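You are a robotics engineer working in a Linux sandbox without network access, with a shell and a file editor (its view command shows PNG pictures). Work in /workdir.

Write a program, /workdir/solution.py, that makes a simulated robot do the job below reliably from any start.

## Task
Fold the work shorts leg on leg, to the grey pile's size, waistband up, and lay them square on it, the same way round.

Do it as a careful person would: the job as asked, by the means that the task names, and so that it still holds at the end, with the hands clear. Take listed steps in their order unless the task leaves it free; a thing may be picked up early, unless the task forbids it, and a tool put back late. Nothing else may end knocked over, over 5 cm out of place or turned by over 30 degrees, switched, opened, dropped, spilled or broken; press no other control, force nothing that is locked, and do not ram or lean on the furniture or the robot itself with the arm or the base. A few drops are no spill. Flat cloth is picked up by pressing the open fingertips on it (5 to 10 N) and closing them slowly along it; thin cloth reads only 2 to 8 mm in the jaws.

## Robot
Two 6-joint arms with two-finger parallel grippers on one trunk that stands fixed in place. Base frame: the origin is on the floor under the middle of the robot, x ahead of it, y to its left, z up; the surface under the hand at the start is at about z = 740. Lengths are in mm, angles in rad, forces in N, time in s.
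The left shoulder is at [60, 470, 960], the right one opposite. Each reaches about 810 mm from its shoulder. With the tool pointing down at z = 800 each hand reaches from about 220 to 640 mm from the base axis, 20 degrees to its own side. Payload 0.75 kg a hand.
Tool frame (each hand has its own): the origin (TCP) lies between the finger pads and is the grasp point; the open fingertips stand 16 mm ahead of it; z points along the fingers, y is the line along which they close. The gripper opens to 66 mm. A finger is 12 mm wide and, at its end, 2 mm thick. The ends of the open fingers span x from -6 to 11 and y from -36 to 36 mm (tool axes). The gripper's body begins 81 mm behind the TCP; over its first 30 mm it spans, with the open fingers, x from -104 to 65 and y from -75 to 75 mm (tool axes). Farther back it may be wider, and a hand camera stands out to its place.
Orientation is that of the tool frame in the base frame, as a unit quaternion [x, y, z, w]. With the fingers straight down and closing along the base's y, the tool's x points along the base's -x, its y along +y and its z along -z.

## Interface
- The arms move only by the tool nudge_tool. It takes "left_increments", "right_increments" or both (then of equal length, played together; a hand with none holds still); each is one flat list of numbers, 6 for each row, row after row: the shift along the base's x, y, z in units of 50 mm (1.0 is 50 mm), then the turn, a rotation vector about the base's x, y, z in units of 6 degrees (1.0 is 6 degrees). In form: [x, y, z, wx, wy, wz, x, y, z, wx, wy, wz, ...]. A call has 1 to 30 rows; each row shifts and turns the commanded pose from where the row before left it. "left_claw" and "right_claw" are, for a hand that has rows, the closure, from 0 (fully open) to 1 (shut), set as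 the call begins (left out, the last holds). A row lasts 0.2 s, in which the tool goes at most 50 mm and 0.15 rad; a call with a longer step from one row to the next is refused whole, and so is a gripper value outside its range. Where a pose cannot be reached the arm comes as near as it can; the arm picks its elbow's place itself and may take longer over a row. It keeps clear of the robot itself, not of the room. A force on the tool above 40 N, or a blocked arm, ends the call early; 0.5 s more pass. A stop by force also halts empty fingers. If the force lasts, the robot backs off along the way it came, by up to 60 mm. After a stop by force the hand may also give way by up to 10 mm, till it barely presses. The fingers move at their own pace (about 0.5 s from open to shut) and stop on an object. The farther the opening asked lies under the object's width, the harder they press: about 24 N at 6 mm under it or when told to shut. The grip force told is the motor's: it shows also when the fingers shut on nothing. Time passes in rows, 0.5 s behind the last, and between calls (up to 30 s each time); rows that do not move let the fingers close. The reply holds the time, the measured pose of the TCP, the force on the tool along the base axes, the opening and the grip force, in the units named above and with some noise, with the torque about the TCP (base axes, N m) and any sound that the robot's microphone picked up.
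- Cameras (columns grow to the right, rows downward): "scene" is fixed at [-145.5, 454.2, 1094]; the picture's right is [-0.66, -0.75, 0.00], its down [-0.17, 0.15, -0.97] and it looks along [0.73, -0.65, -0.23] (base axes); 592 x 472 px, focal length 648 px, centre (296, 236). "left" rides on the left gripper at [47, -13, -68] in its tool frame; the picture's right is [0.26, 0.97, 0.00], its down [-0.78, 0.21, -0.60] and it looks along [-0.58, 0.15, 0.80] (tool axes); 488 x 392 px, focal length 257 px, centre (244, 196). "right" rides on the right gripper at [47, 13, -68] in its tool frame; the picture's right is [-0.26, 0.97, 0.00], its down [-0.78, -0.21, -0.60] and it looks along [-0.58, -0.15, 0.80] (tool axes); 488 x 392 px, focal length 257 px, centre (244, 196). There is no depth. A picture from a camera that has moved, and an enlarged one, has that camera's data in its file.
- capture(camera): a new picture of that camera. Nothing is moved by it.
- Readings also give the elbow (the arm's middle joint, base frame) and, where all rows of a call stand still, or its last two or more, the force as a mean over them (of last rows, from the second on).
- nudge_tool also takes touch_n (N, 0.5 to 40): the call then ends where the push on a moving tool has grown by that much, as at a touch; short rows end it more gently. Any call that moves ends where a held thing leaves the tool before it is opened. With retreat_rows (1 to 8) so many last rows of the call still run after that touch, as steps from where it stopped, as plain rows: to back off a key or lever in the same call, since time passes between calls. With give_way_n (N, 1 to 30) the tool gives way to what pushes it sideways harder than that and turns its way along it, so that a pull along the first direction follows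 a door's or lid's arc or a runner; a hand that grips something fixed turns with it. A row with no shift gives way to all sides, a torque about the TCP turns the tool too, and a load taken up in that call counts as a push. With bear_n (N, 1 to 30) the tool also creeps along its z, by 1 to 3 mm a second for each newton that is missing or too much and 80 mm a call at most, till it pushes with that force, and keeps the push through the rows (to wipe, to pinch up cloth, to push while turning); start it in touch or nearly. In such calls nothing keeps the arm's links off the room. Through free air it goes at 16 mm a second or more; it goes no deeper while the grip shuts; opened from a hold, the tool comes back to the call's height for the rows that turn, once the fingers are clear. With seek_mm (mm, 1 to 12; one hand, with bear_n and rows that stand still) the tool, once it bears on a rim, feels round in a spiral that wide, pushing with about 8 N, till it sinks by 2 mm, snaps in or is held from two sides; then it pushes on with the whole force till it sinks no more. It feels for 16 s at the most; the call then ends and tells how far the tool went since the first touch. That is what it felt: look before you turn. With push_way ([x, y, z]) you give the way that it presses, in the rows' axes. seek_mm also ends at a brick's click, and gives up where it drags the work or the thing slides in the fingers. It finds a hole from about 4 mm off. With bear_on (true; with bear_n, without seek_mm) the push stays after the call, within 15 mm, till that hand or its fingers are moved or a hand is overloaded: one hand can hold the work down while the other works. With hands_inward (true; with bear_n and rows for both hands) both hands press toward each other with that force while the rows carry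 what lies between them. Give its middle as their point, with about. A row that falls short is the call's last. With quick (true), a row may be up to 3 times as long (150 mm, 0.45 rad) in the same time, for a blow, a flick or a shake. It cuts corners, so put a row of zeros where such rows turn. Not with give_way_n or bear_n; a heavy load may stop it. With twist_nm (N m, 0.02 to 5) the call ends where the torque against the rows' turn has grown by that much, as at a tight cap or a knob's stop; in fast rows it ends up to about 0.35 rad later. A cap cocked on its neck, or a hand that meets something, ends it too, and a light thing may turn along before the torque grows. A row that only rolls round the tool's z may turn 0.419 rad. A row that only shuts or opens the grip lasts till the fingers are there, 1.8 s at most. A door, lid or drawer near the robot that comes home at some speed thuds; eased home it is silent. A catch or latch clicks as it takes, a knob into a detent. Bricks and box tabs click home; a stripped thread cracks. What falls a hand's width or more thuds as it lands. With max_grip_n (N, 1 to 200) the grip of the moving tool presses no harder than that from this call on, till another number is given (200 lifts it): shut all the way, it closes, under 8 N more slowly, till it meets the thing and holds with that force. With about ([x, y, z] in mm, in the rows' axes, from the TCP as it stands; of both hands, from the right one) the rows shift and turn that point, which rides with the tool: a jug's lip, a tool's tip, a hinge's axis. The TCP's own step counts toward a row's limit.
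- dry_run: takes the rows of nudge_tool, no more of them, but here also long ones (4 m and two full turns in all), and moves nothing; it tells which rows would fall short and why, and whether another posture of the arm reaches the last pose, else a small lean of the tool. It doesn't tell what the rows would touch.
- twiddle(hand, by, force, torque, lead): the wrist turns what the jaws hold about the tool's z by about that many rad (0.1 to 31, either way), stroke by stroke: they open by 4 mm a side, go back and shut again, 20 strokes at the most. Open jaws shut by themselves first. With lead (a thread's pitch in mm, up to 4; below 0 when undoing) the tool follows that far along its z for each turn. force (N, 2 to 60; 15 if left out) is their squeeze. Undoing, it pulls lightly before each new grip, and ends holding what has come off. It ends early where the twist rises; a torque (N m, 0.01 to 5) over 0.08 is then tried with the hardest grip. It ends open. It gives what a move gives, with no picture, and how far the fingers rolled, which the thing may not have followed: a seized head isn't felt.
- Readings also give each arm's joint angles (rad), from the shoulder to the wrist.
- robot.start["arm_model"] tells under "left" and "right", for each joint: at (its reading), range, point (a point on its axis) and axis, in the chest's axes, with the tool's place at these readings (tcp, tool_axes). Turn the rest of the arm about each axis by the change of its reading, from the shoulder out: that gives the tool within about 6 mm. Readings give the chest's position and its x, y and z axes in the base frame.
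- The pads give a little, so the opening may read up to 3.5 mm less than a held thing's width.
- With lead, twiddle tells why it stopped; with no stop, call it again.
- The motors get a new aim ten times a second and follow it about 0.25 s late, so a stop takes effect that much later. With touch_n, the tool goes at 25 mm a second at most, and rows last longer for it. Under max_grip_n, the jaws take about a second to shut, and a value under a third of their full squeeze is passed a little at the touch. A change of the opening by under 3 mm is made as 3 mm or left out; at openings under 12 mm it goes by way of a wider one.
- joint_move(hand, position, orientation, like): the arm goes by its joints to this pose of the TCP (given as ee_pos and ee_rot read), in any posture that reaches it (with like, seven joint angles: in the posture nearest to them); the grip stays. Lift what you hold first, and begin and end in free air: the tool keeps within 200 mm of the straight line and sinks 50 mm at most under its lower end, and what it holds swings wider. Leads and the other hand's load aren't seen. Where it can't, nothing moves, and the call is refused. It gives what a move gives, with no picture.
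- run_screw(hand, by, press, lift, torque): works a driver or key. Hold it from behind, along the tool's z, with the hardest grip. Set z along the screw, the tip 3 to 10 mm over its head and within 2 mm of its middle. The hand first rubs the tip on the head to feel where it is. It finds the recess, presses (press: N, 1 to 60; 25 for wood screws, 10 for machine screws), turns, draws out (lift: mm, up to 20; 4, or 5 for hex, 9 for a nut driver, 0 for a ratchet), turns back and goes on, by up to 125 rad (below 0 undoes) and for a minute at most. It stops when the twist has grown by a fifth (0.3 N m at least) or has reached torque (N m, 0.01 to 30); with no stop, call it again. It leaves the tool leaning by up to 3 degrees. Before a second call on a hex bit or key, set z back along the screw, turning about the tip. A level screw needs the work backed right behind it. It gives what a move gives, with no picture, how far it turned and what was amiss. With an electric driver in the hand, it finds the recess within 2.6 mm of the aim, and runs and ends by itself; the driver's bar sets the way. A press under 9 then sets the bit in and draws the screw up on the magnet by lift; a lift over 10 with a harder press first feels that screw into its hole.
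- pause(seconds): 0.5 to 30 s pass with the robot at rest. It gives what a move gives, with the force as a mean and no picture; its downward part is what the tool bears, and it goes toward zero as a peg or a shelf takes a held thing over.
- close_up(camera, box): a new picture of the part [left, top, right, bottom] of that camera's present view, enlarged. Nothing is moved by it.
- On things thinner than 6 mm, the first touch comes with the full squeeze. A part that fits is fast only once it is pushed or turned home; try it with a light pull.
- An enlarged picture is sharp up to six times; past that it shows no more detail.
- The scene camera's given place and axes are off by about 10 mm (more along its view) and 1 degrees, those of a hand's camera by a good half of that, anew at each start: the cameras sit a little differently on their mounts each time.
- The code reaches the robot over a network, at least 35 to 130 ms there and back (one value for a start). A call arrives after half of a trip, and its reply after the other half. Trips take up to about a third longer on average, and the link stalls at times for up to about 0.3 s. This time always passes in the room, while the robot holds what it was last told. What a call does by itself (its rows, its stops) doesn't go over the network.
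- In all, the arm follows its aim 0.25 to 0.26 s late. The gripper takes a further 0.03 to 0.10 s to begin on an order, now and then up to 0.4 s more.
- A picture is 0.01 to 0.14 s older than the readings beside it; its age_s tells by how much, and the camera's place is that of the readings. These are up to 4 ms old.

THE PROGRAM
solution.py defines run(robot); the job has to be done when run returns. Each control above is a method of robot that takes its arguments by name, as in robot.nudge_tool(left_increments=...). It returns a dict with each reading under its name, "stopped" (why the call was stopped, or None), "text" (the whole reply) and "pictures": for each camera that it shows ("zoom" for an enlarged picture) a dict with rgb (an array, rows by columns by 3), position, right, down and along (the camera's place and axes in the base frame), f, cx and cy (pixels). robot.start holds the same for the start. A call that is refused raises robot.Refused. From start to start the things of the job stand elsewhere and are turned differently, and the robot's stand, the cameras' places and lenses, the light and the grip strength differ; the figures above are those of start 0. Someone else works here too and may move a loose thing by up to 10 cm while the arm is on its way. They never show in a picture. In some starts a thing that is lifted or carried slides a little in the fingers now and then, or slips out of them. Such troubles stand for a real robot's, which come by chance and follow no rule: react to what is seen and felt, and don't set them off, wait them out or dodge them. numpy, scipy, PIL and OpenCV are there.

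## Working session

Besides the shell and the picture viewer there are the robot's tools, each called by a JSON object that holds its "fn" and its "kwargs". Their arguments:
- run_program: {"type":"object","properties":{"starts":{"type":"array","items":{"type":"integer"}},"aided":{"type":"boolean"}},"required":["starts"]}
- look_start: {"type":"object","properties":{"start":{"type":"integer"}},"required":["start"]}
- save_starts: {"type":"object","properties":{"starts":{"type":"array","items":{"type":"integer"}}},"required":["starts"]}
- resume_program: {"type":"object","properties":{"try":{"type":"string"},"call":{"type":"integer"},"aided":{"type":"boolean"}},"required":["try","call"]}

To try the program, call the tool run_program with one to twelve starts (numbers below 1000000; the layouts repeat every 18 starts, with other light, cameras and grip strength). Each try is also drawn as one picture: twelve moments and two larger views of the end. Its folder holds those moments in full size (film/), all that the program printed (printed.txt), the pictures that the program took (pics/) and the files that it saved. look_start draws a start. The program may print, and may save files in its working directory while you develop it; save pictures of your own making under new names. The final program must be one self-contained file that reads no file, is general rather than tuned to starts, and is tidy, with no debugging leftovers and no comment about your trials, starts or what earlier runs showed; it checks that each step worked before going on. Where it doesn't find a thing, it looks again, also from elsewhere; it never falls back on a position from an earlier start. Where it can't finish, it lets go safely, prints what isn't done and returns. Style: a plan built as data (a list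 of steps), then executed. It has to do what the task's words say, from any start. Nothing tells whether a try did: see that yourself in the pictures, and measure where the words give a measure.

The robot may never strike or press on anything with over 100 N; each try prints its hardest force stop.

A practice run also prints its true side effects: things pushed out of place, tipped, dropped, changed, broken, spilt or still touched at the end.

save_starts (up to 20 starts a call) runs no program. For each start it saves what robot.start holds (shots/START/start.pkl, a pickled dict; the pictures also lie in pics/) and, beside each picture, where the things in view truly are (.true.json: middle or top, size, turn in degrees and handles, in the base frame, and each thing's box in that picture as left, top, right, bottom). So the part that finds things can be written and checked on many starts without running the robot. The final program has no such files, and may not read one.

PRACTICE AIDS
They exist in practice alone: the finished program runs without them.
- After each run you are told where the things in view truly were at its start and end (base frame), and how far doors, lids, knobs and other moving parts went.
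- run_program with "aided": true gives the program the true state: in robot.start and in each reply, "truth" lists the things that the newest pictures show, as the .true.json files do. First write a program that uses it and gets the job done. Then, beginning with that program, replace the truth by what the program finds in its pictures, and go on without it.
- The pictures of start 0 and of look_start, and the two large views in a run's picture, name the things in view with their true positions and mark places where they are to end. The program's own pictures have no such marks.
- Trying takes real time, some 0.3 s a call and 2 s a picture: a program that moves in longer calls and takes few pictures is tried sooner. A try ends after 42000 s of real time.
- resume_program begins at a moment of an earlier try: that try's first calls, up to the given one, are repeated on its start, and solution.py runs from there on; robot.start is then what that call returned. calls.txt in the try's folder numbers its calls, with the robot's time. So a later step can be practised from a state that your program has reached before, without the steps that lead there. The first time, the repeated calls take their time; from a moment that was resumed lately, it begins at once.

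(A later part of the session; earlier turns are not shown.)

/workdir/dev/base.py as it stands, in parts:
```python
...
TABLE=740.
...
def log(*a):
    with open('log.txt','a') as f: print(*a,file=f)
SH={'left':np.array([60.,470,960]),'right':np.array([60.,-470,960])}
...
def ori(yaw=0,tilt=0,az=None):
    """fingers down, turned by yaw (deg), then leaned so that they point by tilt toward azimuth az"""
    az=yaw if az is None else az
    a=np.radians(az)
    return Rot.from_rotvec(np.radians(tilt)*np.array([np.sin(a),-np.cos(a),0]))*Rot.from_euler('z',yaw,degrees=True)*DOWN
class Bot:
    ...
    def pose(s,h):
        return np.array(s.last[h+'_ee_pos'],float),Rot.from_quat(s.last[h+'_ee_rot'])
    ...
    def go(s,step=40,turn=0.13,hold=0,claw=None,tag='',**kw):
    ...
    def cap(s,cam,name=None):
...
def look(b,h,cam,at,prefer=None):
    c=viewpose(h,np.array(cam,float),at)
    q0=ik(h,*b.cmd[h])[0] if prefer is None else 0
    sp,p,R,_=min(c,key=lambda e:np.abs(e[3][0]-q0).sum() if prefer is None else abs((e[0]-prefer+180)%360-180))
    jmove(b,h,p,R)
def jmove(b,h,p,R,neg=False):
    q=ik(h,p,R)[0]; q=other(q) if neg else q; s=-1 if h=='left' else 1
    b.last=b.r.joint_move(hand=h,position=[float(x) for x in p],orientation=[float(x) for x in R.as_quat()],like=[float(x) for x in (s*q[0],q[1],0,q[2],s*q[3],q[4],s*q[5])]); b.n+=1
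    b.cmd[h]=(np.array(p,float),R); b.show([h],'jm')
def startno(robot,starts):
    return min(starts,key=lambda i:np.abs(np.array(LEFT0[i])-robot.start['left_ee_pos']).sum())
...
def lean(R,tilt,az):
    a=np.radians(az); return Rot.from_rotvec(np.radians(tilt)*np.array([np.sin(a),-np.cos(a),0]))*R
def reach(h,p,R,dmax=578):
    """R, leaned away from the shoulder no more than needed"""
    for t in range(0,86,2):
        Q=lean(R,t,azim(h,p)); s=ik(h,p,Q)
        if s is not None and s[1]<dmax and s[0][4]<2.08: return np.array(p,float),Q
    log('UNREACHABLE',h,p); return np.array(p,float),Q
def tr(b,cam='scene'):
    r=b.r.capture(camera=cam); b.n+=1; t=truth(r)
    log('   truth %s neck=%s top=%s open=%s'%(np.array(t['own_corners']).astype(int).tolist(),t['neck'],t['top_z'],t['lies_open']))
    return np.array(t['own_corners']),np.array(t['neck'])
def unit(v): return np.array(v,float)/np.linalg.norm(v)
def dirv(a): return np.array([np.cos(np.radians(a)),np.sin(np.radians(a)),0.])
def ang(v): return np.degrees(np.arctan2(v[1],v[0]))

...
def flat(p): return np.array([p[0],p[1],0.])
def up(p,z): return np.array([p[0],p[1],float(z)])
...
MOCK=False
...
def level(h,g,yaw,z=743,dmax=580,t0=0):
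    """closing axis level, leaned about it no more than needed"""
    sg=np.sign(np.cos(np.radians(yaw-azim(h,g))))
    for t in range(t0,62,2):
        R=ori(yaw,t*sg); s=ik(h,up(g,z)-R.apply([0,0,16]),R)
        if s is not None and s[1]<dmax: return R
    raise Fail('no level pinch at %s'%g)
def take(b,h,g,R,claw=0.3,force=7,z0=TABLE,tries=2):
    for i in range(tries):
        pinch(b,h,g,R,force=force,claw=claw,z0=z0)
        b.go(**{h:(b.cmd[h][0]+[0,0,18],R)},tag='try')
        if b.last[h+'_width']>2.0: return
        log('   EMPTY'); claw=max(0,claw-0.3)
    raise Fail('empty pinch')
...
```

```bash
cd /workdir && cat dev/e11.py && cat dev/mock.py && cat tmp/lg.sh tmp/tv.py tmp/mont.py tmp/last.sh
```

```text
L='left'; Rt='right'
@guard
def run(robot):
    b=Bot(robot); k=startno(robot,[10,13,15,11]); c,neck=tr(b); o=flat((c[0]+c[1])/2)
    def snap():
        look(b,Rt,o+[245,-140,1150],o+[245,-60,745],prefer=180); b.cap(Rt); return tr(b)
    def to(h,P,R,z):
        b.go(**{h:reach(h,up(P,z),R,590)},step=20); e=z-b.pose(h)[0][2]
        if abs(e)>5: b.go(**{h:(b.cmd[h][0]+[0,0,e*1.3],b.cmd[h][1])},tag='trim')
    def letgo(h,d,wipe):
        b.go(**{h:b.cmd[h]},claw=0.6,hold=2,tag='open'); p,R=b.cmd[h]
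        b.go(**{h:[reach(h,p+d*wipe+[0,0,3],R,594),reach(h,p+d*wipe+[0,0,90],R,594)]},step=15,tag='wipe')
    wipe=40 if k in(10,13) else 12
    g=flat(c[2])+dirv(240)*20; y=azim(L,g); take(b,L,g,level(L,g,y),claw=0.4)
    P=o+[345,-15,0]; y2={10:-45,13:45,15:-45,11:-10}[k]
    b.go(left=[reach(L,g+[-10,-25,830],ori(y)),reach(L,(g+P)/2+[0,0,880],ori((y+y2)/2)),reach(L,P+[10,20,820],ori(y2))],step=25,tag='wflip'); to(L,P,ori(y2),772); tr(b)
    letgo(L,unit(P-g),wipe); b.go(left=([400,330,950],ori(0)),claw=0.4); c,_=snap()
    b.go(right=(b.cmd[Rt][0]+[-60,-160,0],b.cmd[Rt][1]))
    a=ang(c[1]-o-[0,35,0])-90; g=flat(c[1])+dirv(a)*30+dirv(a-90)*22; g[0]=max(g[0],222); log('a',a)
    take(b,L,g,ori(max(a,-20),-10),claw=0.4)
    P=o+[60,-165,0]; y2={10:0,13:0,15:-30,11:-70}[k]
    b.go(left=[(g+[0,-30,840],ori(a)),reach(L,o+[70,130,940],ori(y2/2)),reach(L,o+[70,-30,930],ori(y2)),reach(L,P+[10,20,830],ori(y2))],step=30,tag='hflip'); to(L,P+[15,0,0],ori(y2),775); tr(b)
    letgo(L,dirv(-85),wipe); b.go(left=([360,330,950],ori(0)),claw=0.4); c,neck=snap()
    a=ang(neck-c[2])+45; g=flat(c[2])+dirv(a)*38; y=azim(Rt,g); R=level(Rt,g,y)
    jmove(b,Rt,*reach(Rt,up(g,880),R)); b.cap(Rt); take(b,Rt,g,R,claw=0.45,force=3,z0=TABLE+5); b.cap(Rt); tr(b)
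    t=flat(c[3])+dirv(130)*42; y2=y+130-a; log('a',a,'y2',y2)
    b.go(right=[reach(Rt,g+[5,-20,810],R),reach(Rt,(g+t)/2+[0,0,825],ori((y+y2)/2)),reach(Rt,t+[0,0,800],ori(y2))],step=20,tag='wplace'); to(Rt,t,ori(y2),768); tr(b)
    letgo(Rt,dirv(-50),15); c,_=snap()
    g=flat(c[1])+[30,30,0]; g[0]=max(g[0],222); R=ori(0,-10)
    jmove(b,Rt,up(g,900),R); b.cap(Rt); take(b,Rt,g,R,claw=0.45,force=3,z0=TABLE+5); b.cap(Rt); tr(b)
    t=flat(c[0])+g-flat(c[1]); t[0]=max(t[0],222)
    b.go(right=[(g+[0,-15,795],R),(t+[0,10,795],R)],step=20,tag='hplace'); to(Rt,t,R,768); tr(b)
    letgo(Rt,dirv(-90),15); snap()
"""kinematics-only stand-in: python3 dev/mock.py start [start..]"""
import sys,pickle,json,importlib.util,numpy as np,os
from scipy.spatial.transform import Rotation as Rot
sys.path.insert(0,'/workdir/dev'); import base
from base import ik,SH,nearest
def body(h,p,R,w):
    s=-1 if h=='left' else 1
    P=[(x,y,z) for x in (-104,-60,-20,20,65) for y in (-75,-37,0,37,75) for z in (-81,-111) if x>-70 or abs(y)<40]
    P+=[(x,sg*(w/2+t*20),16-t*97) for x in (-6,11) for sg in (1,-1) for t in (0,.15,.3,.5,.75)]
    P+=[(47+dx,13*s+dy,-68) for dx in (-15,22) for dy in (-22,22)]+[(x,y,z) for x in (-35,35) for y in (-30,30) for z in (-150,-200,-240)]
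    return p+R.apply(P)
class Refused(Exception): pass
class Mock:
    Refused=Refused
    def __init__(s,k):
        s.start=pickle.load(open(f'/workdir/shots/{k}/start.pkl','rb')); s.t=0; s.n=0
        s.truth=json.load(open(f'/workdir/shots/{k}/pics/000_left.true.json'))['things']; s.start['truth']=s.truth
        s.p={h:(np.array(s.start[h+'_ee_pos']),Rot.from_quat(s.start[h+'_ee_rot'])) for h in SH}; s.w={h:66 for h in SH}; s.q={h:ik(h,*s.p[h])[0] for h in SH}
    def reply(s):
        r={'time':s.t,'stopped':None,'text':'','truth':s.truth,'pictures':s.start['pictures']}; s.n+=1
        for h in SH: r.update({h+'_ee_pos':list(s.p[h][0]),h+'_ee_rot':list(s.p[h][1].as_quat()),h+'_wrist_force':[0,0,8],h+'_width':s.w[h],h+'_gripper_force':0})
        return r
    def check(s,hs,seen,jump=False):
        def say(k,*a):
            if k not in seen: seen.add(k); print(f'  call {s.n+1}:',k,*a)
        for h in hs:
            p,R=s.p[h]; r=ik(h,p,R)
            if r is None or r[1]>598: say(h+' out of reach',p); continue
            q=nearest(r[0],s.q[h])
            if abs(q[4])<0.15: say(h+' wrist singular',p)
            if os.environ.get('Q'): s.qq=(h,p.round(),np.round(q,2).tolist())
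            if q[1]>1.24 or q[1]<-1.8 or q[4]>2.18 or q[4]<-1.8 or abs(q[5])>3.02 or abs(q[3])>3.0 or q[2]>3.05: say(h+' joint limit',p,np.round(q,2).tolist())
            if not jump and np.abs(q-s.q[h]).max()>0.7: say(h+' joint jump',p,np.round(s.q[h],2).tolist(),np.round(q,2).tolist())
            s.q[h]=q; B=body(h,p,R,s.w[h])
            if ((B[:,0]<165)&(B[:,2]<838)&(abs(B[:,1])<600)).any(): say(h+' platform',p)
            if B[:,2].min()<738: say(h+' table',p,B[:,2].min().round())
        A,B=(body(h,*s.p[h],s.w[h]) for h in SH); d=np.linalg.norm(A[:,None]-B[None],axis=2).min()
        if d<28: say('hands near',round(d),s.p['left'][0],s.p['right'][0])
    def nudge_tool(s,**a):
        hs=[h for h in SH if h+'_increments' in a]; seen=set(); N=len(a[hs[0]+'_increments'])//6; assert 0<N<=30
        for h in hs:
            if a.get(h+'_claw') is not None: s.w[h]=max(5,66*(1-a[h+'_claw']))
        for i in range(N):
            for h in hs:
                r=np.array(a[h+'_increments'][6*i:6*i+6]); p,R=s.p[h]; m=3 if a.get('quick') else 1
                assert np.linalg.norm(r[:3])<=m and np.linalg.norm(r[3:])*np.pi/30<=0.15*m,'row too long'
                s.p[h]=(p+r[:3]*50,Rot.from_rotvec(r[3:]*np.pi/30)*R)
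            s.check(hs,seen)
        if os.environ.get('Q'): print(s.n+1,*s.qq)
        s.t+=0.2*N+0.6; return s.reply()
    def joint_move(s,hand,position,orientation,like=None):
        s.p[hand]=(np.array(position),Rot.from_quat(orientation)); g=-1 if hand=='left' else 1; s.q[hand]=np.array([g*like[0],like[1],like[3],g*like[4],like[5],g*like[6]]); s.check([hand],set(),True); s.t+=3; return s.reply()
    def capture(s,camera): return s.reply()
    def pause(s,seconds): s.t+=seconds; return s.reply()
if __name__=='__main__':
    os.chdir('/workdir/tmp')
    for k in sys.argv[1:]:
        sp=importlib.util.spec_from_file_location('sol','/workdir/solution.py'); m=importlib.util.module_from_spec(sp); sp.loader.exec_module(m); m.MOCK=True
        if os.path.exists('log.txt'): os.remove('log.txt')
        print('start',k); r=Mock(int(k)); m.run(r); print('  time',round(r.t),'calls',r.n)
#!/bin/bash
# lg.sh run [pattern]: compact logs
cd /workdir; for d in runs/$1*; do echo $d; grep -E "SHORT|FAIL|EMPTY|UNRE|${2:-try|take|truth.*open=[0-9.]*$}" $d/log.txt | sed 's/dp=.*F=/F=/; s/hand out of reach, approached as far as the arm can//; s/\.0//g; s/, /,/g; s/truth//' | cut -c1-130 | uniq | head -${N:-30}; done; date
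import sys,json; sys.path.insert(0,'/workdir/dev')
from base import *
from PIL import Image
def load(f):
    p={k:(np.array(v) if isinstance(v,list) else v) for k,v in json.load(open(f[:-4]+'.json')).items()}
    p['rgb']=np.array(Image.open(f).convert('RGB')); return p
if __name__=='__main__':
    import os
    box=[float(v) for v in os.environ.get('BOX','140,820,-400,750,1.3').split(',')]
    ims=[]
    for f in sys.argv[2:]:
        t=topview(load(f),*box[:4],s=box[4]).copy()
        for x in range(200,900,100): cv2.putText(t,str(x),(0,int((box[1]-x)/box[4])),0,.35,(255,255,0))
        for y in range(-400,800,100): cv2.putText(t,'|'+str(y),(int((box[3]-y)/box[4]),t.shape[0]-3),0,.35,(255,255,0))
        cv2.putText(t,f[5:].replace('/pics',''),(30,10),0,.4,(255,255,255)); ims.append(t)
    c=int(sys.argv[1])
    while len(ims)%c: ims.append(ims[0]*0)
    Image.fromarray(np.vstack([np.hstack(ims[i:i+c]) for i in range(0,len(ims),c)])).save('/workdir/tmp/m1.png')
from PIL import Image, ImageDraw
import sys
def mont(files,out,cols,w=None,labels=None):
    ims=[Image.open(f).convert('RGB') for f in files]
    if w: ims=[im.resize((w,int(im.height*w/im.width))) for im in ims]
    W=max(i.width for i in ims);H=max(i.height for i in ims)
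    rows=(len(ims)+cols-1)//cols
    M=Image.new('RGB',(W*cols,H*rows))
    for k,im in enumerate(ims):
        if labels: ImageDraw.Draw(im).text((3,3),str(labels[k]),fill=(255,255,0))
        M.paste(im,((k%cols)*W,(k//cols)*H))
    M.save(out)
if __name__=='__main__':
    out=sys.argv[1];cols=int(sys.argv[2]);w=int(sys.argv[3]);f=sys.argv[4:]
    mont(f,out,cols,w or None,[x[-28:] for x in f])
#!/bin/bash
# usage: last.sh nruns cols width [grep pattern]
cd /workdir; f=""; for d in $(ls -d runs/* | tail -${1:-1}); do echo $d; cut -c1-170 $d/log.txt | grep -E "${G:-.}" | tail -${N:-40}; f="$f $(ls $d/pics/*.png | grep -v 000_ | grep -E "${4:-png}")"; done; python3 tmp/mont.py tmp/m1.png ${2:-4} ${3:-400} $f; date
```

View /workdir/start0/pics/000_scene.png

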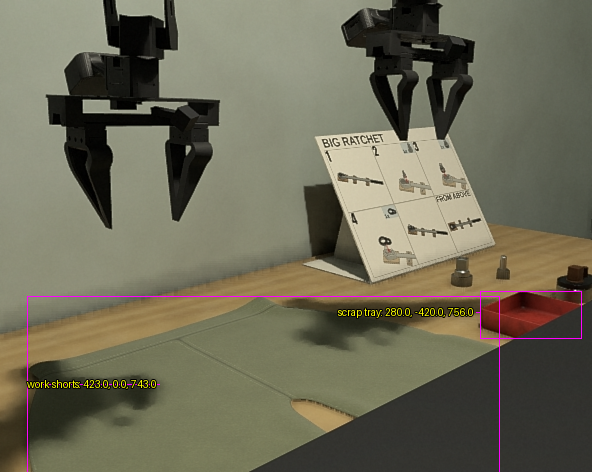

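```bash
cd /workdir && ls runs/016_start10 runs/016_start10/pics runs/016_start10/film && cat shots/10/pics/000_scene.true.json && tail -5 runs/016_start10/calls.txt && cat runs/016_start10/printed.txt | tail -20
```

```text
runs/016_start10:
calls.txt
film
film.png
log.txt
pics
printed.txt
solution.py

runs/016_start10/film:
00_0s.png
01_7s.png
02_15s.png
03_34s.png
04_44s.png
05_53s.png
06_68s.png
07_73s.png
08_80s.png
09_92s.png
10_102s.png
11_102s.png

runs/016_start10/pics:
000_left.json
000_left.png
000_right.json
000_right.png
000_scene.json
000_scene.png
001_scene.json
001_scene.png
012_scene.json
012_scene.png
018_right.json
018_right.png
019_scene.json
019_scene.png
031_scene.json
031_scene.png
037_right.json
037_right.png
038_scene.json
038_scene.png
040_right.json
040_right.png
048_right.json
048_right.png
049_scene.json
049_scene.png
052_scene.json
052_scene.png
057_right.json
057_right.png
058_scene.json
058_scene.png
060_right.json
060_right.png
068_right.json
068_right.png
069_scene.json
069_scene.png
073_scene.json
073_scene.png
078_right.json
078_right.png
079_scene.json
079_scene.png
{"time_s": 0.0, "things": [{"name": "work shorts", "centre": [423.0, 0.0, 743.0], "corners": [[185.0, -317.0, 746.0], [664.0, -195.0, 750.0], [665.0, 198.0, 747.0], [185.0, 317.0, 746.0]], "top_z": 757.0, "own_corners": [[185.0, -317.0, 746.0], [185.0, 317.0, 746.0], [665.0, 198.0, 747.0], [664.0, -195.0, 750.0]], "lies_open": 1.0, "neck": [665.0, 0.0, 743.0], "box": [54, 305, 592, 472]}, {"name": "scrap tray", "centre": [280.0, -420.0, 756.0], "size": [125.0, 150.0, 32.0], "yaw": -90.0, "tilt": 0, "foot_top_z": [740.0, 772.0]}]}63 96.9 s nudge_tool
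64 99.1 s nudge_tool
65 102.1 s joint_move
66 102.2 s capture
67 102.3 s capture
```

View /workdir/runs/016_start10/film.png

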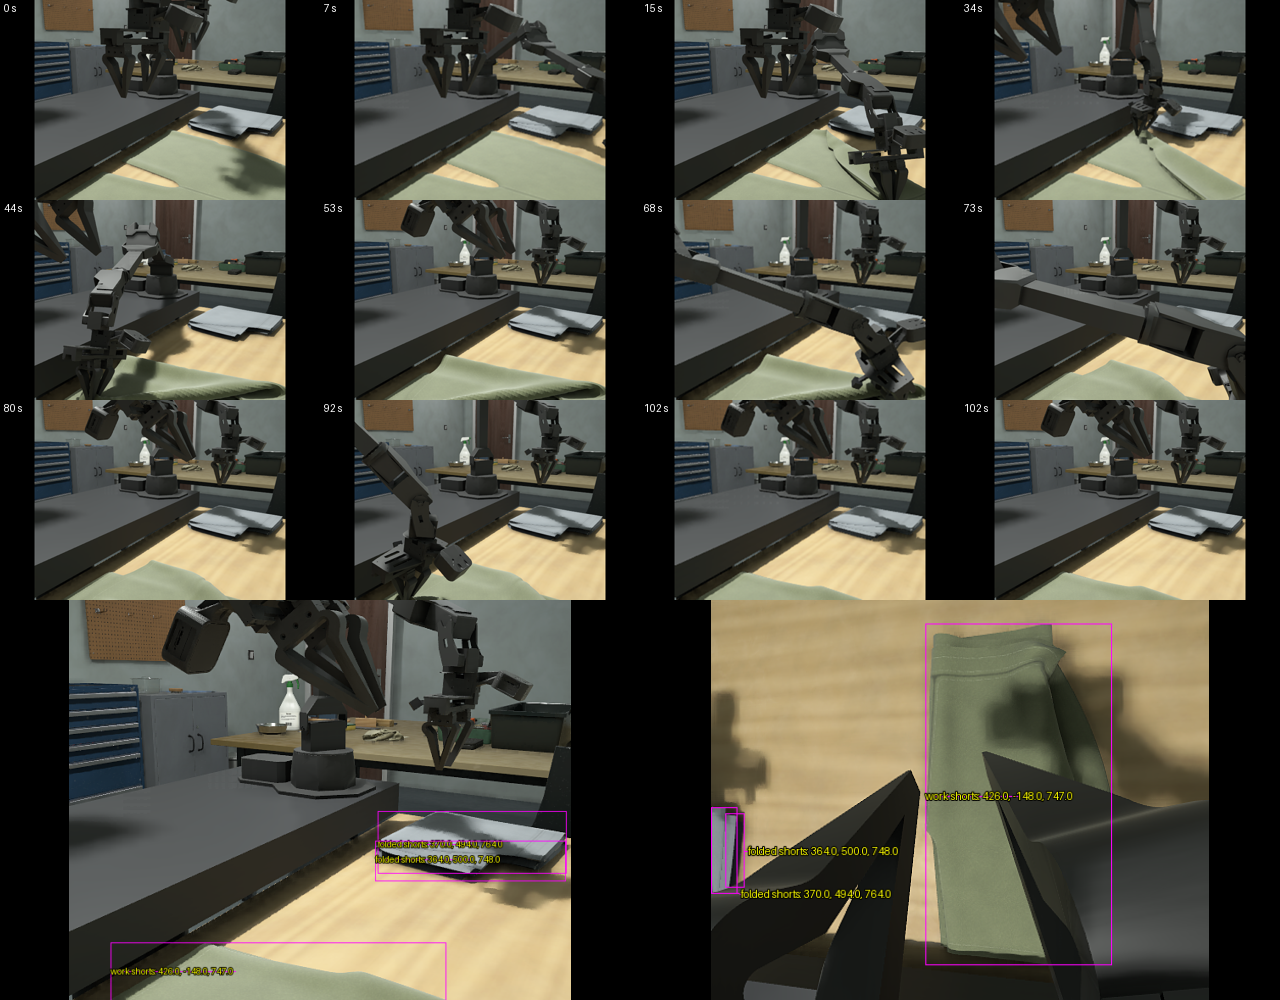

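```bash
cd /workdir && cat runs/016_start10/log.txt | cut -c1-200 | grep -E "truth|try|wflip|hflip|wplace|hplace"; cat runs/016_start10/pics/079_scene.json | head -30
```

```text
   truth [[185, -317, 746], [185, 317, 746], [665, 198, 747], [664, -195, 750]] neck=[665.0, 0.0, 743.0] top=757.0 open=1.0
#6 try t=10.0 left p=[640.8 180.5 762.6] dp=[ -2.5   1.3 -17.8] dr=[-0.6  0.9 -0.8] F=[ 6.2 -4.3  0.8] w=2.6 g=20.2 
#7 wflip t=13.2 left p=[537.4  13.7 808.3] dp=[ -2.6   8.7 -11.7] dr=[ 0.   1.1 -0.2] F=[-4.7  3.9  0.1] w=2.6 g=19.8 
   truth [[191, -313, 744], [204, 318, 752], [542, -10, 746], [669, -190, 749]] neck=[667.0, 5.0, 746.0] top=772.0 open=0.85
   truth [[191, -313, 744], [204, 318, 751], [545, -16, 755], [669, -190, 749]] c=[420.0, -12.0, 745.0] neck=[667.0, 5.0, 745.0] top=772.0 open=0.85 {}
   truth [[191, -313, 744], [204, 318, 751], [545, -16, 755], [669, -190, 749]] neck=[667.0, 5.0, 745.0] top=772.0 open=0.85
#22 try t=36.6 left p=[235.7 299.8 768.4] dp=[-1.3  1.7 -7.1] dr=[-0.6 -0.1 -0.1] F=[ 1.  -2.6 -2.6] w=2.2 g=20.2 
#23 hflip t=41.5 left p=[ 254.3 -137.9  817.3] dp=[ -0.7   7.1 -12.7] dr=[ 1.3 -0.1  0.3] F=[-1.8  6.  -0.9] w=2.6 g=20.0 
   truth [[192, -312, 743], [226, -145, 760], [539, -19, 754], [668, -189, 749]] neck=[666.0, 7.0, 746.0] top=776.0 open=0.64
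   truth [[190, -308, 743], [243, -201, 759], [539, -19, 754], [668, -189, 749]] c=[424.0, -69.0, 747.0] neck=[666.0, 7.0, 746.0] top=776.0 open=0.64 {}
   truth [[190, -308, 743], [243, -201, 759], [539, -19, 754], [668, -189, 749]] neck=[666.0, 7.0, 746.0] top=776.0 open=0.64
   truth [[190, -308, 743], [243, -201, 759], [539, -19, 754], [668, -189, 749]] c=[424.0, -69.0, 747.0] neck=[666.0, 7.0, 746.0] top=776.0 open=0.64 {}
#39 try t=68.3 right p=[544.8   3.6 765.2] dp=[ -2.1  -4.3 -16.8] dr=[-1.4  1.3  0.4] F=[ 5.7  5.6 -1.9] w=2.9 g=7.7 
   truth [[190, -308, 743], [243, -200, 759], [537, -23, 754], [669, -189, 749]] c=[425.0, -69.0, 747.0] neck=[666.0, 6.0, 745.0] top=775.0 open=0.64 {}
   truth [[190, -308, 743], [243, -200, 759], [537, -23, 754], [669, -189, 749]] neck=[666.0, 6.0, 745.0] top=775.0 open=0.64
#42 wplace t=72.2 right p=[ 638.5 -158.   793.4] dp=[-2.5 -1.2 -6.6] dr=[-0.5  1.4 -0. ] F=[ 0.7  0.4 -0.6] w=2.9 g=6.7 
   truth [[190, -309, 742], [232, -194, 759], [659, -183, 759], [671, -197, 748]] neck=[672.0, -11.0, 754.0] top=783.0 open=0.56
   truth [[189, -309, 742], [232, -194, 759], [656, -189, 763], [671, -205, 748]] c=[444.0, -108.0, 748.0] neck=[676.0, -15.0, 751.0] top=784.0 open=0.56 {}
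   truth [[189, -309, 742], [232, -194, 759], [656, -189, 763], [671, -205, 748]] neck=[676.0, -15.0, 751.0] top=784.0 open=0.56
   truth [[189, -309, 742], [232, -194, 759], [656, -189, 763], [671, -205, 748]] c=[444.0, -108.0, 748.0] neck=[676.0, -15.0, 751.0] top=784.0 open=0.56 {}
#56 try t=91.4 right p=[ 262.6 -168.   775.3] dp=[-1.2 -1.8 -4.5] dr=[-0.8  0.6 -0. ] F=[ 2.4  2.3 -2.7] w=3.5 g=20.2 
   truth [[190, -309, 742], [245, -196, 762], [654, -188, 764], [671, -205, 748]] c=[443.0, -111.0, 748.0] neck=[676.0, -15.0, 752.0] top=784.0 open=0.56 {}
   truth [[190, -309, 742], [245, -196, 762], [654, -188, 764], [671, -205, 748]] neck=[676.0, -15.0, 752.0] top=784.0 open=0.56
#59 hplace t=93.5 right p=[ 219.9 -267.9  794.8] dp=[-2.1  1.1 -0.2] dr=[-0.9  0.6  0.3] F=[ 3.6  3.1 -1.4] w=3.5 g=19.9 
   truth [[189, -309, 742], [205, -303, 761], [630, -218, 755], [670, -205, 748]] neck=[670.0, -47.0, 767.0] top=775.0 open=0.49
   truth [[189, -310, 742], [198, -315, 754], [630, -218, 755], [671, -205, 748]] c=[426.0, -148.0, 747.0] neck=[670.0, -46.0, 767.0] top=772.0 open=0.49 {}
   truth [[189, -310, 742], [198, -315, 754], [630, -218, 755], [671, -205, 748]] neck=[670.0, -46.0, 767.0] top=772.0 open=0.49
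{"position": [621.5, -529.1, 1067.9], "right": [0.8631, 0.505, 0.0], "down": [0.1214, -0.2074, -0.9707], "along": [-0.4902, 0.8378, -0.2403], "f": 648.4, "cx": 296.0, "cy": 236.0, "age_s": 0.097}
```

```bash
cd /workdir && for k in 10 11 13 15; do tail -3 runs/016_start$k/calls.txt; done; cat > dev/e12.py <<'EOF'
L='left'; Rt='right'
@guard
def run(robot):
    b=Bot(robot); c,neck=tr(b); o=np.array([185.,0,0])
    b.go(right=b.cmd[Rt],claw=0,hold=2)
    look(b,Rt,o+[245,-140,1150],o+[245,-60,745],prefer=180); b.cap(Rt)
    look(b,Rt,o+[200,-330,1000],o+[230,-190,745],prefer=-90); b.cap(Rt)
EOF
cat dev/base.py dev/e12.py > solution.py; python3 dev/mock.py 10
```

```text
65 102.1 s joint_move
66 102.2 s capture
67 102.3 s capture
64 96.3 s joint_move
65 96.3 s capture
66 96.4 s capture
64 104.6 s joint_move
65 104.7 s capture
66 104.8 s capture
64 97.8 s joint_move
65 98.1 s capture
66 98.2 s capture
start 10
  time 7 calls 6
```

{"fn": "resume_program", "kwargs": {"try": "016_start10", "call": 65, "aided": true}}

```text
start 10: the program ran to its end; ended at 108 s after 6 calls; force stops 0; side effects: none; picture: runs/017_start10/film.png
truly, at the start (base frame, mm): work shorts middle [423.0, 0.0, 743.0], its own corners (two of the hem, then the upper outer ends) [[185.0, -317.0, 746.0], [185.0, 317.0, 746.0], [665.0, 198.0, 747.0], [664.0, -195.0, 750.0]], the middle of its top edge [665.0, 0.0, 743.0], 100% lying open; scrap tray middle [280.0, -420.0, 756.0], turned -90.0 degrees
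truly, at the end (base frame, mm): work shorts middle [426.0, -148.0, 747.0], its own corners (two of the hem, then the upper outer ends) [[189.0, -310.0, 742.0], [198.0, -315.0, 754.0], [630.0, -218.0, 755.0], [671.0, -205.0, 748.0]], the middle of its top edge [670.0, -46.0, 767.0], 49% lying open; scrap tray middle [280.0, -420.0, 756.0], turned -90.0 degrees; folded shorts middle [370.0, 494.0, 764.0], turned -94.0 degrees; folded shorts middle [364.0, 500.0, 748.0], turned -97.0 degrees
```

```bash
ls /workdir/runs | tail -3
```

```text
016_start13
016_start15
017_start10
```

```bash
cd /workdir && ls runs/017_start10/pics; python3 tmp/mont.py tmp/m1.png 2 700 $(ls runs/017_start10/pics/*right.png | tail -2)
```

```text
084_scene.json
084_scene.png
087_right.json
087_right.png
090_right.json
090_right.png
```

View /workdir/tmp/m1.png

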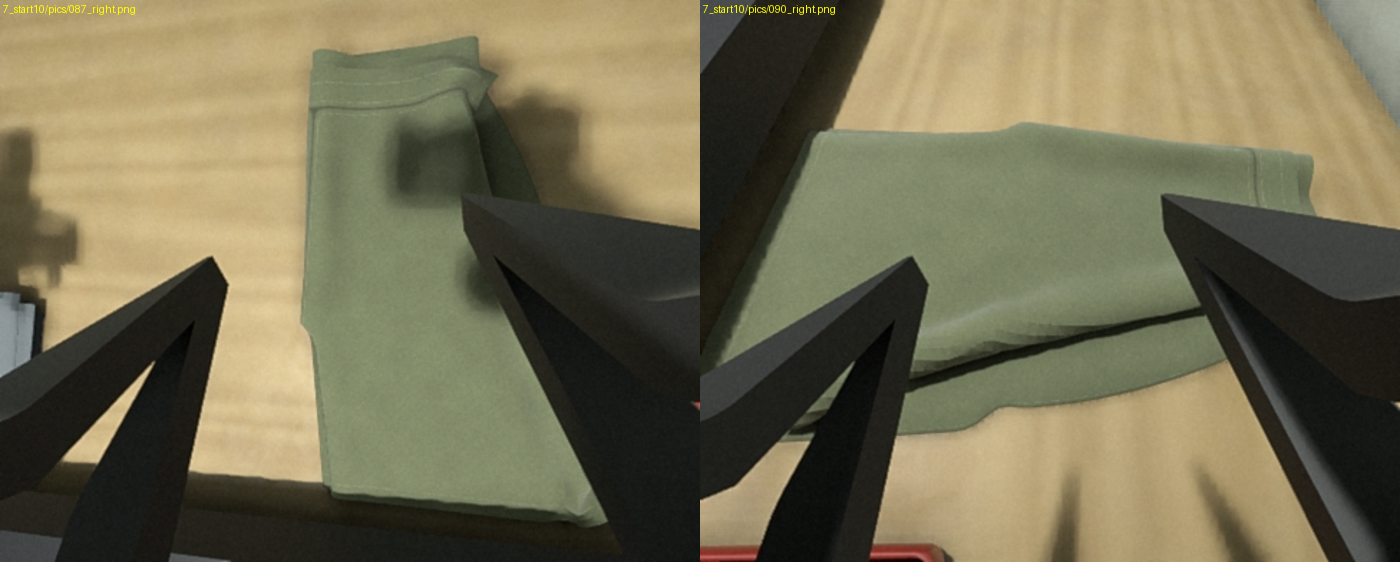

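```bash
cd /workdir
f=""; for k in 10 13; do f="$f $(ls runs/016_start$k/pics/*right.png | sed -n '2,4p;6,7p')"; done; python3 tmp/mont.py tmp/m1.png 5 390 $f
```

```text
(no output)
```

View /workdir/tmp/m1.png

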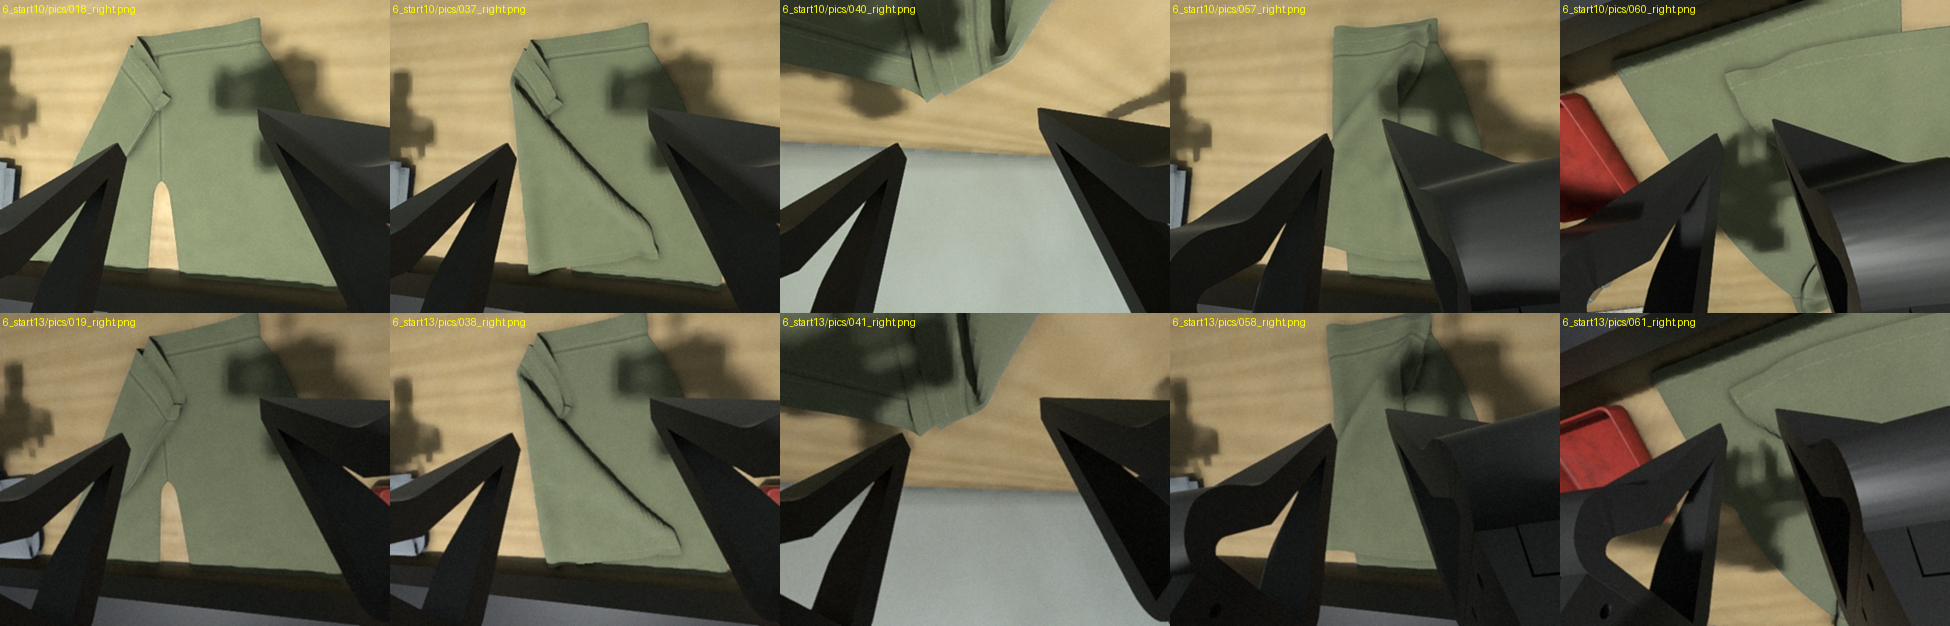

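```bash
cd /workdir
ls runs/007_start10/pics runs/008_start10/pics; BOX=150,700,-350,350,0.8 python3 tmp/tv.py 2 runs/016_start10/pics/018_right.png runs/016_start13/pics/019_right.png
```

```text
runs/007_start10/pics:
000_left.json
000_left.png
000_right.json
000_right.png
000_scene.json
000_scene.png
008_left.json
008_left.png
010_right.json
010_right.png
011_scene.json
011_scene.png
013_right.json
013_right.png
014_scene.json
014_scene.png
016_right.json
016_right.png
017_scene.json
017_scene.png
023_right.json
023_right.png
024_left.json
024_left.png

runs/008_start10/pics:
000_left.json
000_left.png
000_right.json
000_right.png
000_scene.json
000_scene.png
007_right.json
007_right.png
010_scene.json
010_scene.png
011_left.json
011_left.png
```

View /workdir/tmp/m1.png

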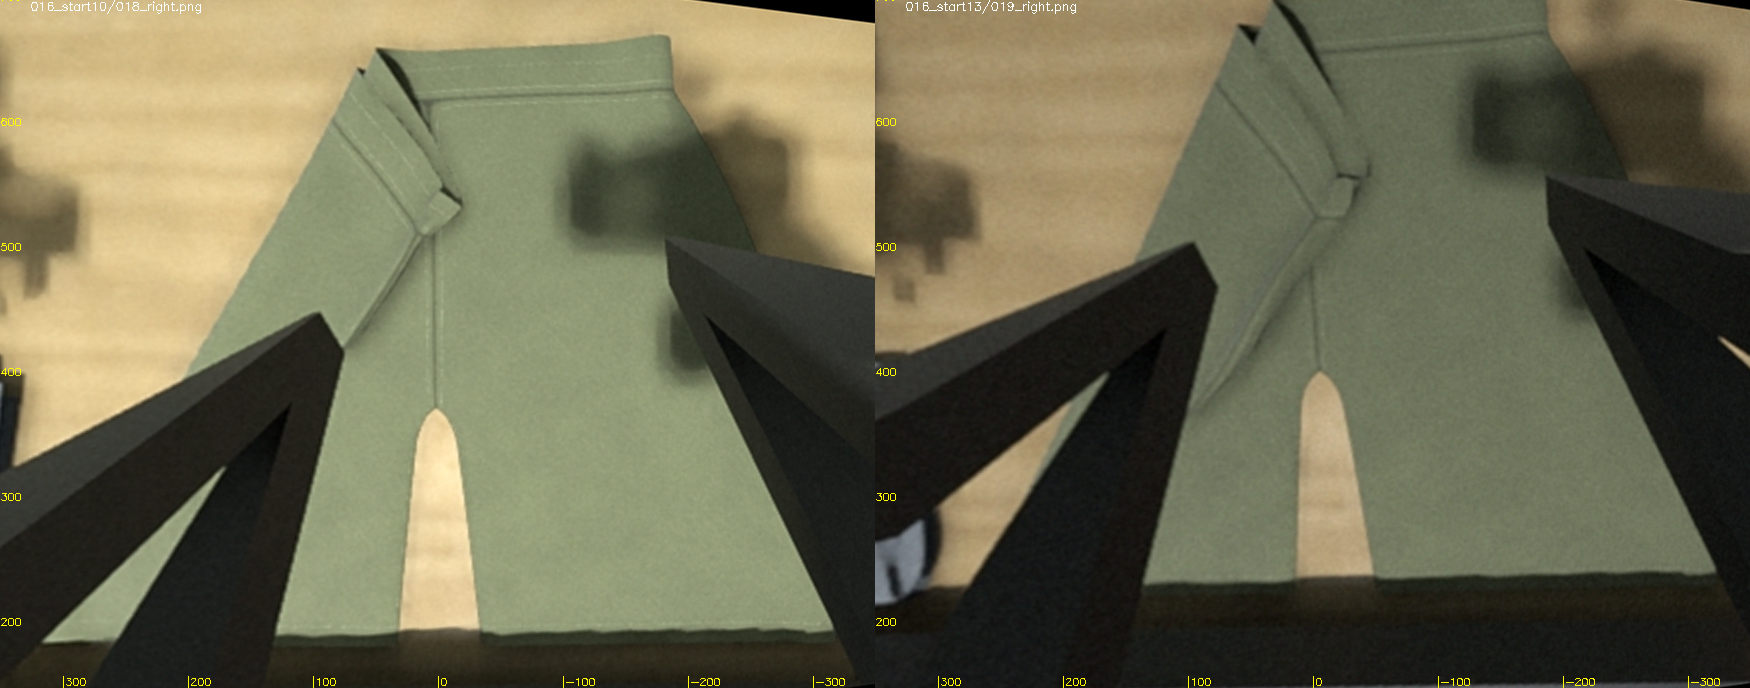

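```bash
cd /workdir && cat > dev/e13.py <<'EOF'
L='left'; Rt='right'
def press(b,h,g,R,force=7,claw=0,z0=TABLE,dz=0):
    p=up(g,z0+3+dz)-R.apply([0,0,16])
    b.go(**{h:(p+[0,0,50],R)},claw=claw,tag='above')
    b.go(**{h:(p+[0,0,5],R)},step=20,tag='near')
    b.go(**{h:b.cmd[h]},hold=9,bear_n=force,push_way=[0,0,-1],tag='bear')
def shut(b,h,force=7,claw=1):
    b.go(**{h:b.cmd[h]},hold=5,bear_n=force,push_way=[0,0,-1],claw=claw,max_grip_n=60,tag='shut')
    b.cmd[h]=(b.pose(h)[0],b.cmd[h][1])
@guard
def run(robot):
    b=Bot(robot); k=startno(robot,[10,13,15,11]); c,neck=tr(b); o=flat((c[0]+c[1])/2)
    R=ori(0,-10)
    b.go(left=([400,300,1000],ori(0)))
    if k==10:
        press(b,Rt,o+[100,0,0],ori(0)); b.cap(Rt); shut(b,Rt)
    if k==13:
        press(b,Rt,o+[125,0,0],ori(0)); b.cap(Rt); shut(b,Rt); b.cap(Rt)
        b.go(right=(b.cmd[Rt][0]+[0,0,12],ori(0)),claw=0.6,step=3)
        b.go(right=(b.cmd[Rt][0]+[0,0,40],ori(0)))
        press(b,Rt,o+[40,0,0],R); b.cap(Rt); shut(b,Rt)
    if k==15:
        press(b,Rt,o+[45,62,0],R,claw=0.6)
        b.go(right=(b.cmd[Rt][0]+[0,-40,0],R),step=8,bear_n=7,push_way=[0,0,-1],tag='slide')
        b.cmd[Rt]=(b.pose(Rt)[0],R); b.go(right=(b.cmd[Rt][0]+[0,0,40],R))
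        press(b,Rt,o+[40,-17,0],R); b.cap(Rt); shut(b,Rt)
    if k==11:
        Q=Rot.from_euler('x',-13,degrees=True)*R
        press(b,Rt,o+[42,12,0],Q,dz=7); b.cap(Rt)
        b.go(right=(b.cmd[Rt][0]+[0,-26,0],Q),step=8,bear_n=7,push_way=[0,0,-1],tag='slide')
        b.go(right=(b.cmd[Rt][0]+[0,3,-6],R),turn=0.05,hold=4,bear_n=7,push_way=[0,0,-1],tag='unroll'); b.cap(Rt); shut(b,Rt)
    p=b.cmd[Rt][0]
    b.go(right=(p+[0,0,40],b.cmd[Rt][1]),step=15,tag='try'); b.cap(Rt)
    b.go(right=([225 if k!=10 else 270,40,950],ori(0,15,90)),step=25,tag='pull'); c,neck=tr(b)
    if neck[0]>585:
        b.go(right=(b.cmd[Rt][0]+[0,0,min(110,(neck[0]-570)*1.3)],b.cmd[Rt][1]),step=25,tag='pull'); c,neck=tr(b)
    d=unit(flat(b.pose(Rt)[0]-neck)); g=flat(neck)+d*22; y=ang(-d)
    for sk in range(0,45,5):
        try: Q=level(L,g,y-sk); break
        except Fail: pass
    log('skew',sk,'g',g)
    jmove(b,L,*reach(L,up(g,860),Q,590)); b.cap(L)
    take(b,L,g,Q,claw=0.4); b.cap(L)
    span=480-22-(100 if k==10 else 40)-12; x0=230+(60 if k==10 else 0)
    def both(yr,zr,yl,zl,roll):
        dx=np.sqrt(span**2-(yl-yr)**2-(zl-zr)**2); a=np.degrees(np.arctan2(yl-yr,dx))
        return (np.array([x0,yr,zr]),lean(ori(a),roll,a-90)),reach(L,[x0+dx,yl,zl],lean(ori(a-sk),roll,a-90),585)
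    def move(ws,**kw): b.go(right=[w[0] for w in ws],left=[w[1] for w in ws],**kw)
    move([both(0,1040,40,950,0),both(-90,1090,40,1080,0)],step=25,hold=3,tag='hang'); tr(b); b.cap(L); b.cap(Rt)
    move([both(-90,1040,30,990,0),both(-10,950,50,925,0),both(80,860,120,850,0),both(170,790,190,790,0)],step=20,tag='lay')
    move([both(190,768,210,772,0)],step=10,tag='lay'); tr(b)
    b.go(left=b.cmd[L],right=b.cmd[Rt],claw=0.6,hold=2,tag='open')
    b.go(step=15,**{h:[reach(h,b.cmd[h][0]+[0,25,3],b.cmd[h][1],594),reach(h,b.cmd[h][0]+[0,25,100],b.cmd[h][1],594)] for h in SH})
    b.go(left=([400,420,1000],ori(0)),right=([300,0,1000],ori(0)),claw=0)
    look(b,Rt,[430,30,1150],[430,100,745],prefer=180); b.cap(Rt)
EOF
cat dev/base.py dev/e13.py > solution.py; python3 dev/mock.py 10 13 15 11
```

```text
start 10
  call 17: left joint limit [630.9   8.1 756.5] [-0.75, 1.25, 0.8, 1.18, 0.27, -1.33]
  call 17: left table [630.9   8.1 756.5] 734.0
  call 18: left joint limit [630.9   8.1 756.5] [-0.75, 1.25, 0.8, 1.18, 0.27, -1.33]
  call 18: left table [630.9   8.1 756.5] 734.0
  call 19: left joint limit [630.9   8.1 756.5] [-0.75, 1.25, 0.8, 1.18, 0.27, -1.33]
  call 19: left table [630.9   8.1 756.5] 734.0
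  call 26: right out of reach [290.  80. 860.]
  call 27: right out of reach [290.  176.7 782.7]
  call 29: right out of reach [290. 190. 768.]
  call 30: right out of reach [290.  194.2 768.5]
  call 30: right joint jump [290. 215. 771.] [1.17, 1.0, 0.58, 0.0, 1.57, 1.04] [1.25, 1.22, 0.65, -0.0, 0.54, 1.19]
  time 45 calls 33
start 13
  call 25: left joint limit [630.6   7.9 756. ] [-0.75, 1.25, 0.82, 1.39, 0.28, -1.54]
  call 25: left table [630.6   7.9 756. ] 730.0
  call 26: left joint limit [630.6   7.9 756. ] [-0.75, 1.25, 0.82, 1.39, 0.28, -1.54]
  call 26: left table [630.6   7.9 756. ] 730.0
  call 27: left joint limit [630.6   7.9 756. ] [-0.75, 1.25, 0.82, 1.39, 0.28, -1.54]
  call 27: left table [630.6   7.9 756. ] 730.0
  call 34: right out of reach [230.  110.  836.7]
  call 35: right out of reach [230.  176.7 782.7]
  call 37: right out of reach [230. 190. 768.]
  call 38: right out of reach [230.  195.  768.6]
  call 38: right joint jump [230. 215. 771.] [1.28, 1.05, 0.55, -0.0, 1.54, 1.19] [1.33, 1.18, 0.67, -0.0, 0.66, 1.28]
  call 38: right platform [230. 215. 771.]
  time 55 calls 41
start 15
  call 22: left joint limit [630.6   7.9 756. ] [-0.75, 1.25, 0.82, 1.39, 0.28, -1.54]
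  call 22: left table [630.6   7.9 756. ] 730.0
  call 23: left joint limit [630.6   7.9 756. ] [-0.75, 1.25, 0.82, 1.39, 0.28, -1.54]
  call 23: left table [630.6   7.9 756. ] 730.0
  call 24: left joint limit [630.6   7.9 756. ] [-0.75, 1.25, 0.82, 1.39, 0.28, -1.54]
  call 24: left table [630.6   7.9 756. ] 730.0
  call 31: right out of reach [230.  110.  836.7]
  call 32: right out of reach [230.  176.7 782.7]
  call 34: right out of reach [230. 190. 768.]
  call 35: right out of reach [230.  195.  768.6]
  call 35: right joint jump [230. 215. 771.] [1.28, 1.05, 0.55, 0.0, 1.54, 1.19] [1.33, 1.18, 0.67, 0.0, 0.66, 1.28]
  call 35: right platform [230. 215. 771.]
  time 53 calls 38
start 11
  call 20: left joint limit [630.6   7.9 756. ] [-0.75, 1.25, 0.82, 1.39, 0.28, -1.54]
  call 20: left table [630.6   7.9 756. ] 730.0
  call 21: left joint limit [630.6   7.9 756. ] [-0.75, 1.25, 0.82, 1.39, 0.28, -1.54]
  call 21: left table [630.6   7.9 756. ] 730.0
  call 22: left joint limit [630.6   7.9 756. ] [-0.75, 1.25, 0.82, 1.39, 0.28, -1.54]
  call 22: left table [630.6   7.9 756. ] 730.0
  call 29: right out of reach [230.  110.  836.7]
  call 30: right out of reach [230.  176.7 782.7]
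  call 32: right out of reach [230. 190. 768.]
  call 33: right out of reach [230.  195.  768.6]
  call 33: right joint jump [230. 215. 771.] [1.28, 1.05, 0.55, -0.0, 1.54, 1.19] [1.33, 1.18, 0.67, 0.0, 0.66, 1.28]
  call 33: right platform [230. 215. 771.]
  time 49 calls 36
```

```bash
cd /workdir && python3 - <<'EOF'
s=open('dev/e13.py').read()
i=s.index("    span=480")
s=s[:i]+'''    u0=100 if k==10 else 40; span=480-22-u0-8
    e=dirv(20); n=dirv(110); Fh=np.array([235.,105,0])+e*(u0-40); Fn=Fh+e*span
    def both(s,extra=0):
        ph=Fh-n*s*330+[0,0,765+s*275+extra]; pn=Fn-n*s*215+[0,0,765+s*175+extra]
        pn=ph+unit(pn-ph)*span; a=ang(pn-ph)
        return reach(Rt,ph,ori(a),585),reach(L,pn,ori(a-sk),585)
    def move(ws,**kw): b.go(right=[w[0] for w in ws],left=[w[1] for w in ws],**kw)
    move([both(1,50)],step=20,hold=4,tag='hang'); tr(b); b.cap(L); b.cap(Rt)
    move([both(s) for s in (1,.75,.5,.25,0.05)],step=20,tag='lay')
    move([both(0)],step=10,tag='lay'); tr(b)
    b.go(left=b.cmd[L],right=b.cmd[Rt],claw=0.6,hold=2,tag='open')
    b.go(step=15,**{h:[reach(h,b.cmd[h][0]+n*25+[0,0,3],b.cmd[h][1],594),reach(h,b.cmd[h][0]+n*25+[0,0,100],b.cmd[h][1],594)] for h in SH})
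    b.go(left=([400,480,1000],ori(0)),right=([300,0,1000],ori(0)),claw=0)
    look(b,Rt,[430,10,1150],[430,60,745],prefer=180); b.cap(Rt)
'''
s=s.replace("    d=unit(flat(b.pose","    if MOCK: neck=np.array([565.,0,745])\n    d=unit(flat(b.pose")
open('dev/e13.py','w').write(s)
EOF
cat dev/base.py dev/e13.py > solution.py; python3 dev/mock.py 10 13 15 11; grep skew tmp/log.txt
```

```text
start 10
  time 45 calls 33
start 13
  call 35: right platform [236.9  99.8 769.6]
  call 37: right platform [235. 105. 765.]
  call 38: right platform [230.7 116.7 766.5]
  time 54 calls 41
start 15
  call 32: right platform [236.9  99.8 769.6]
  call 34: right platform [235. 105. 765.]
  call 35: right platform [230.7 116.7 766.5]
  time 52 calls 38
start 11
  call 30: right platform [236.9  99.8 769.6]
  call 32: right platform [235. 105. 765.]
  call 33: right platform [230.7 116.7 766.5]
  time 48 calls 36
skew 0 g [543.2   2.6   0. ]
```

```bash
cd /workdir && sed -i 's/Fh=np.array(\[235.,105,0\])/Fh=np.array([258.,95,0])/' dev/e13.py && cat dev/base.py dev/e13.py > solution.py; python3 dev/mock.py 10 13 15 11
```

```text
start 10
  call 22: left wrist singular [639.8  10.9 925.2]
  call 22: left joint jump [671.6  12.9 969.1] [-0.66, 0.92, 0.92, 0.62, 0.03, -1.73] [-0.64, 0.94, 0.87, -0.52, -0.01, -0.65]
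  call 26: left wrist singular [692.7  14.3 981.6]
  time 45 calls 33
start 13
  call 30: left wrist singular [641.4  13.  923.8]
  call 30: left joint jump [673.6  15.8 967.3] [-0.65, 0.92, 0.92, 0.88, 0.04, -1.96] [-0.64, 0.94, 0.88, -0.7, -0.02, -0.42]
  call 34: left wrist singular [695.1  17.6 979.6]
  time 54 calls 41
start 15
  call 27: left wrist singular [641.4  13.  923.8]
  call 27: left joint jump [673.6  15.8 967.3] [-0.65, 0.92, 0.92, 0.88, 0.04, -1.96] [-0.64, 0.94, 0.88, -0.7, -0.02, -0.42]
  call 31: left wrist singular [695.1  17.6 979.6]
  time 53 calls 38
start 11
  call 25: left wrist singular [641.4  13.  923.8]
  call 25: left joint jump [673.6  15.8 967.3] [-0.65, 0.92, 0.92, 0.88, 0.04, -1.96] [-0.64, 0.94, 0.88, -0.7, -0.02, -0.42]
  call 29: left wrist singular [695.1  17.6 979.6]
  time 49 calls 36
```

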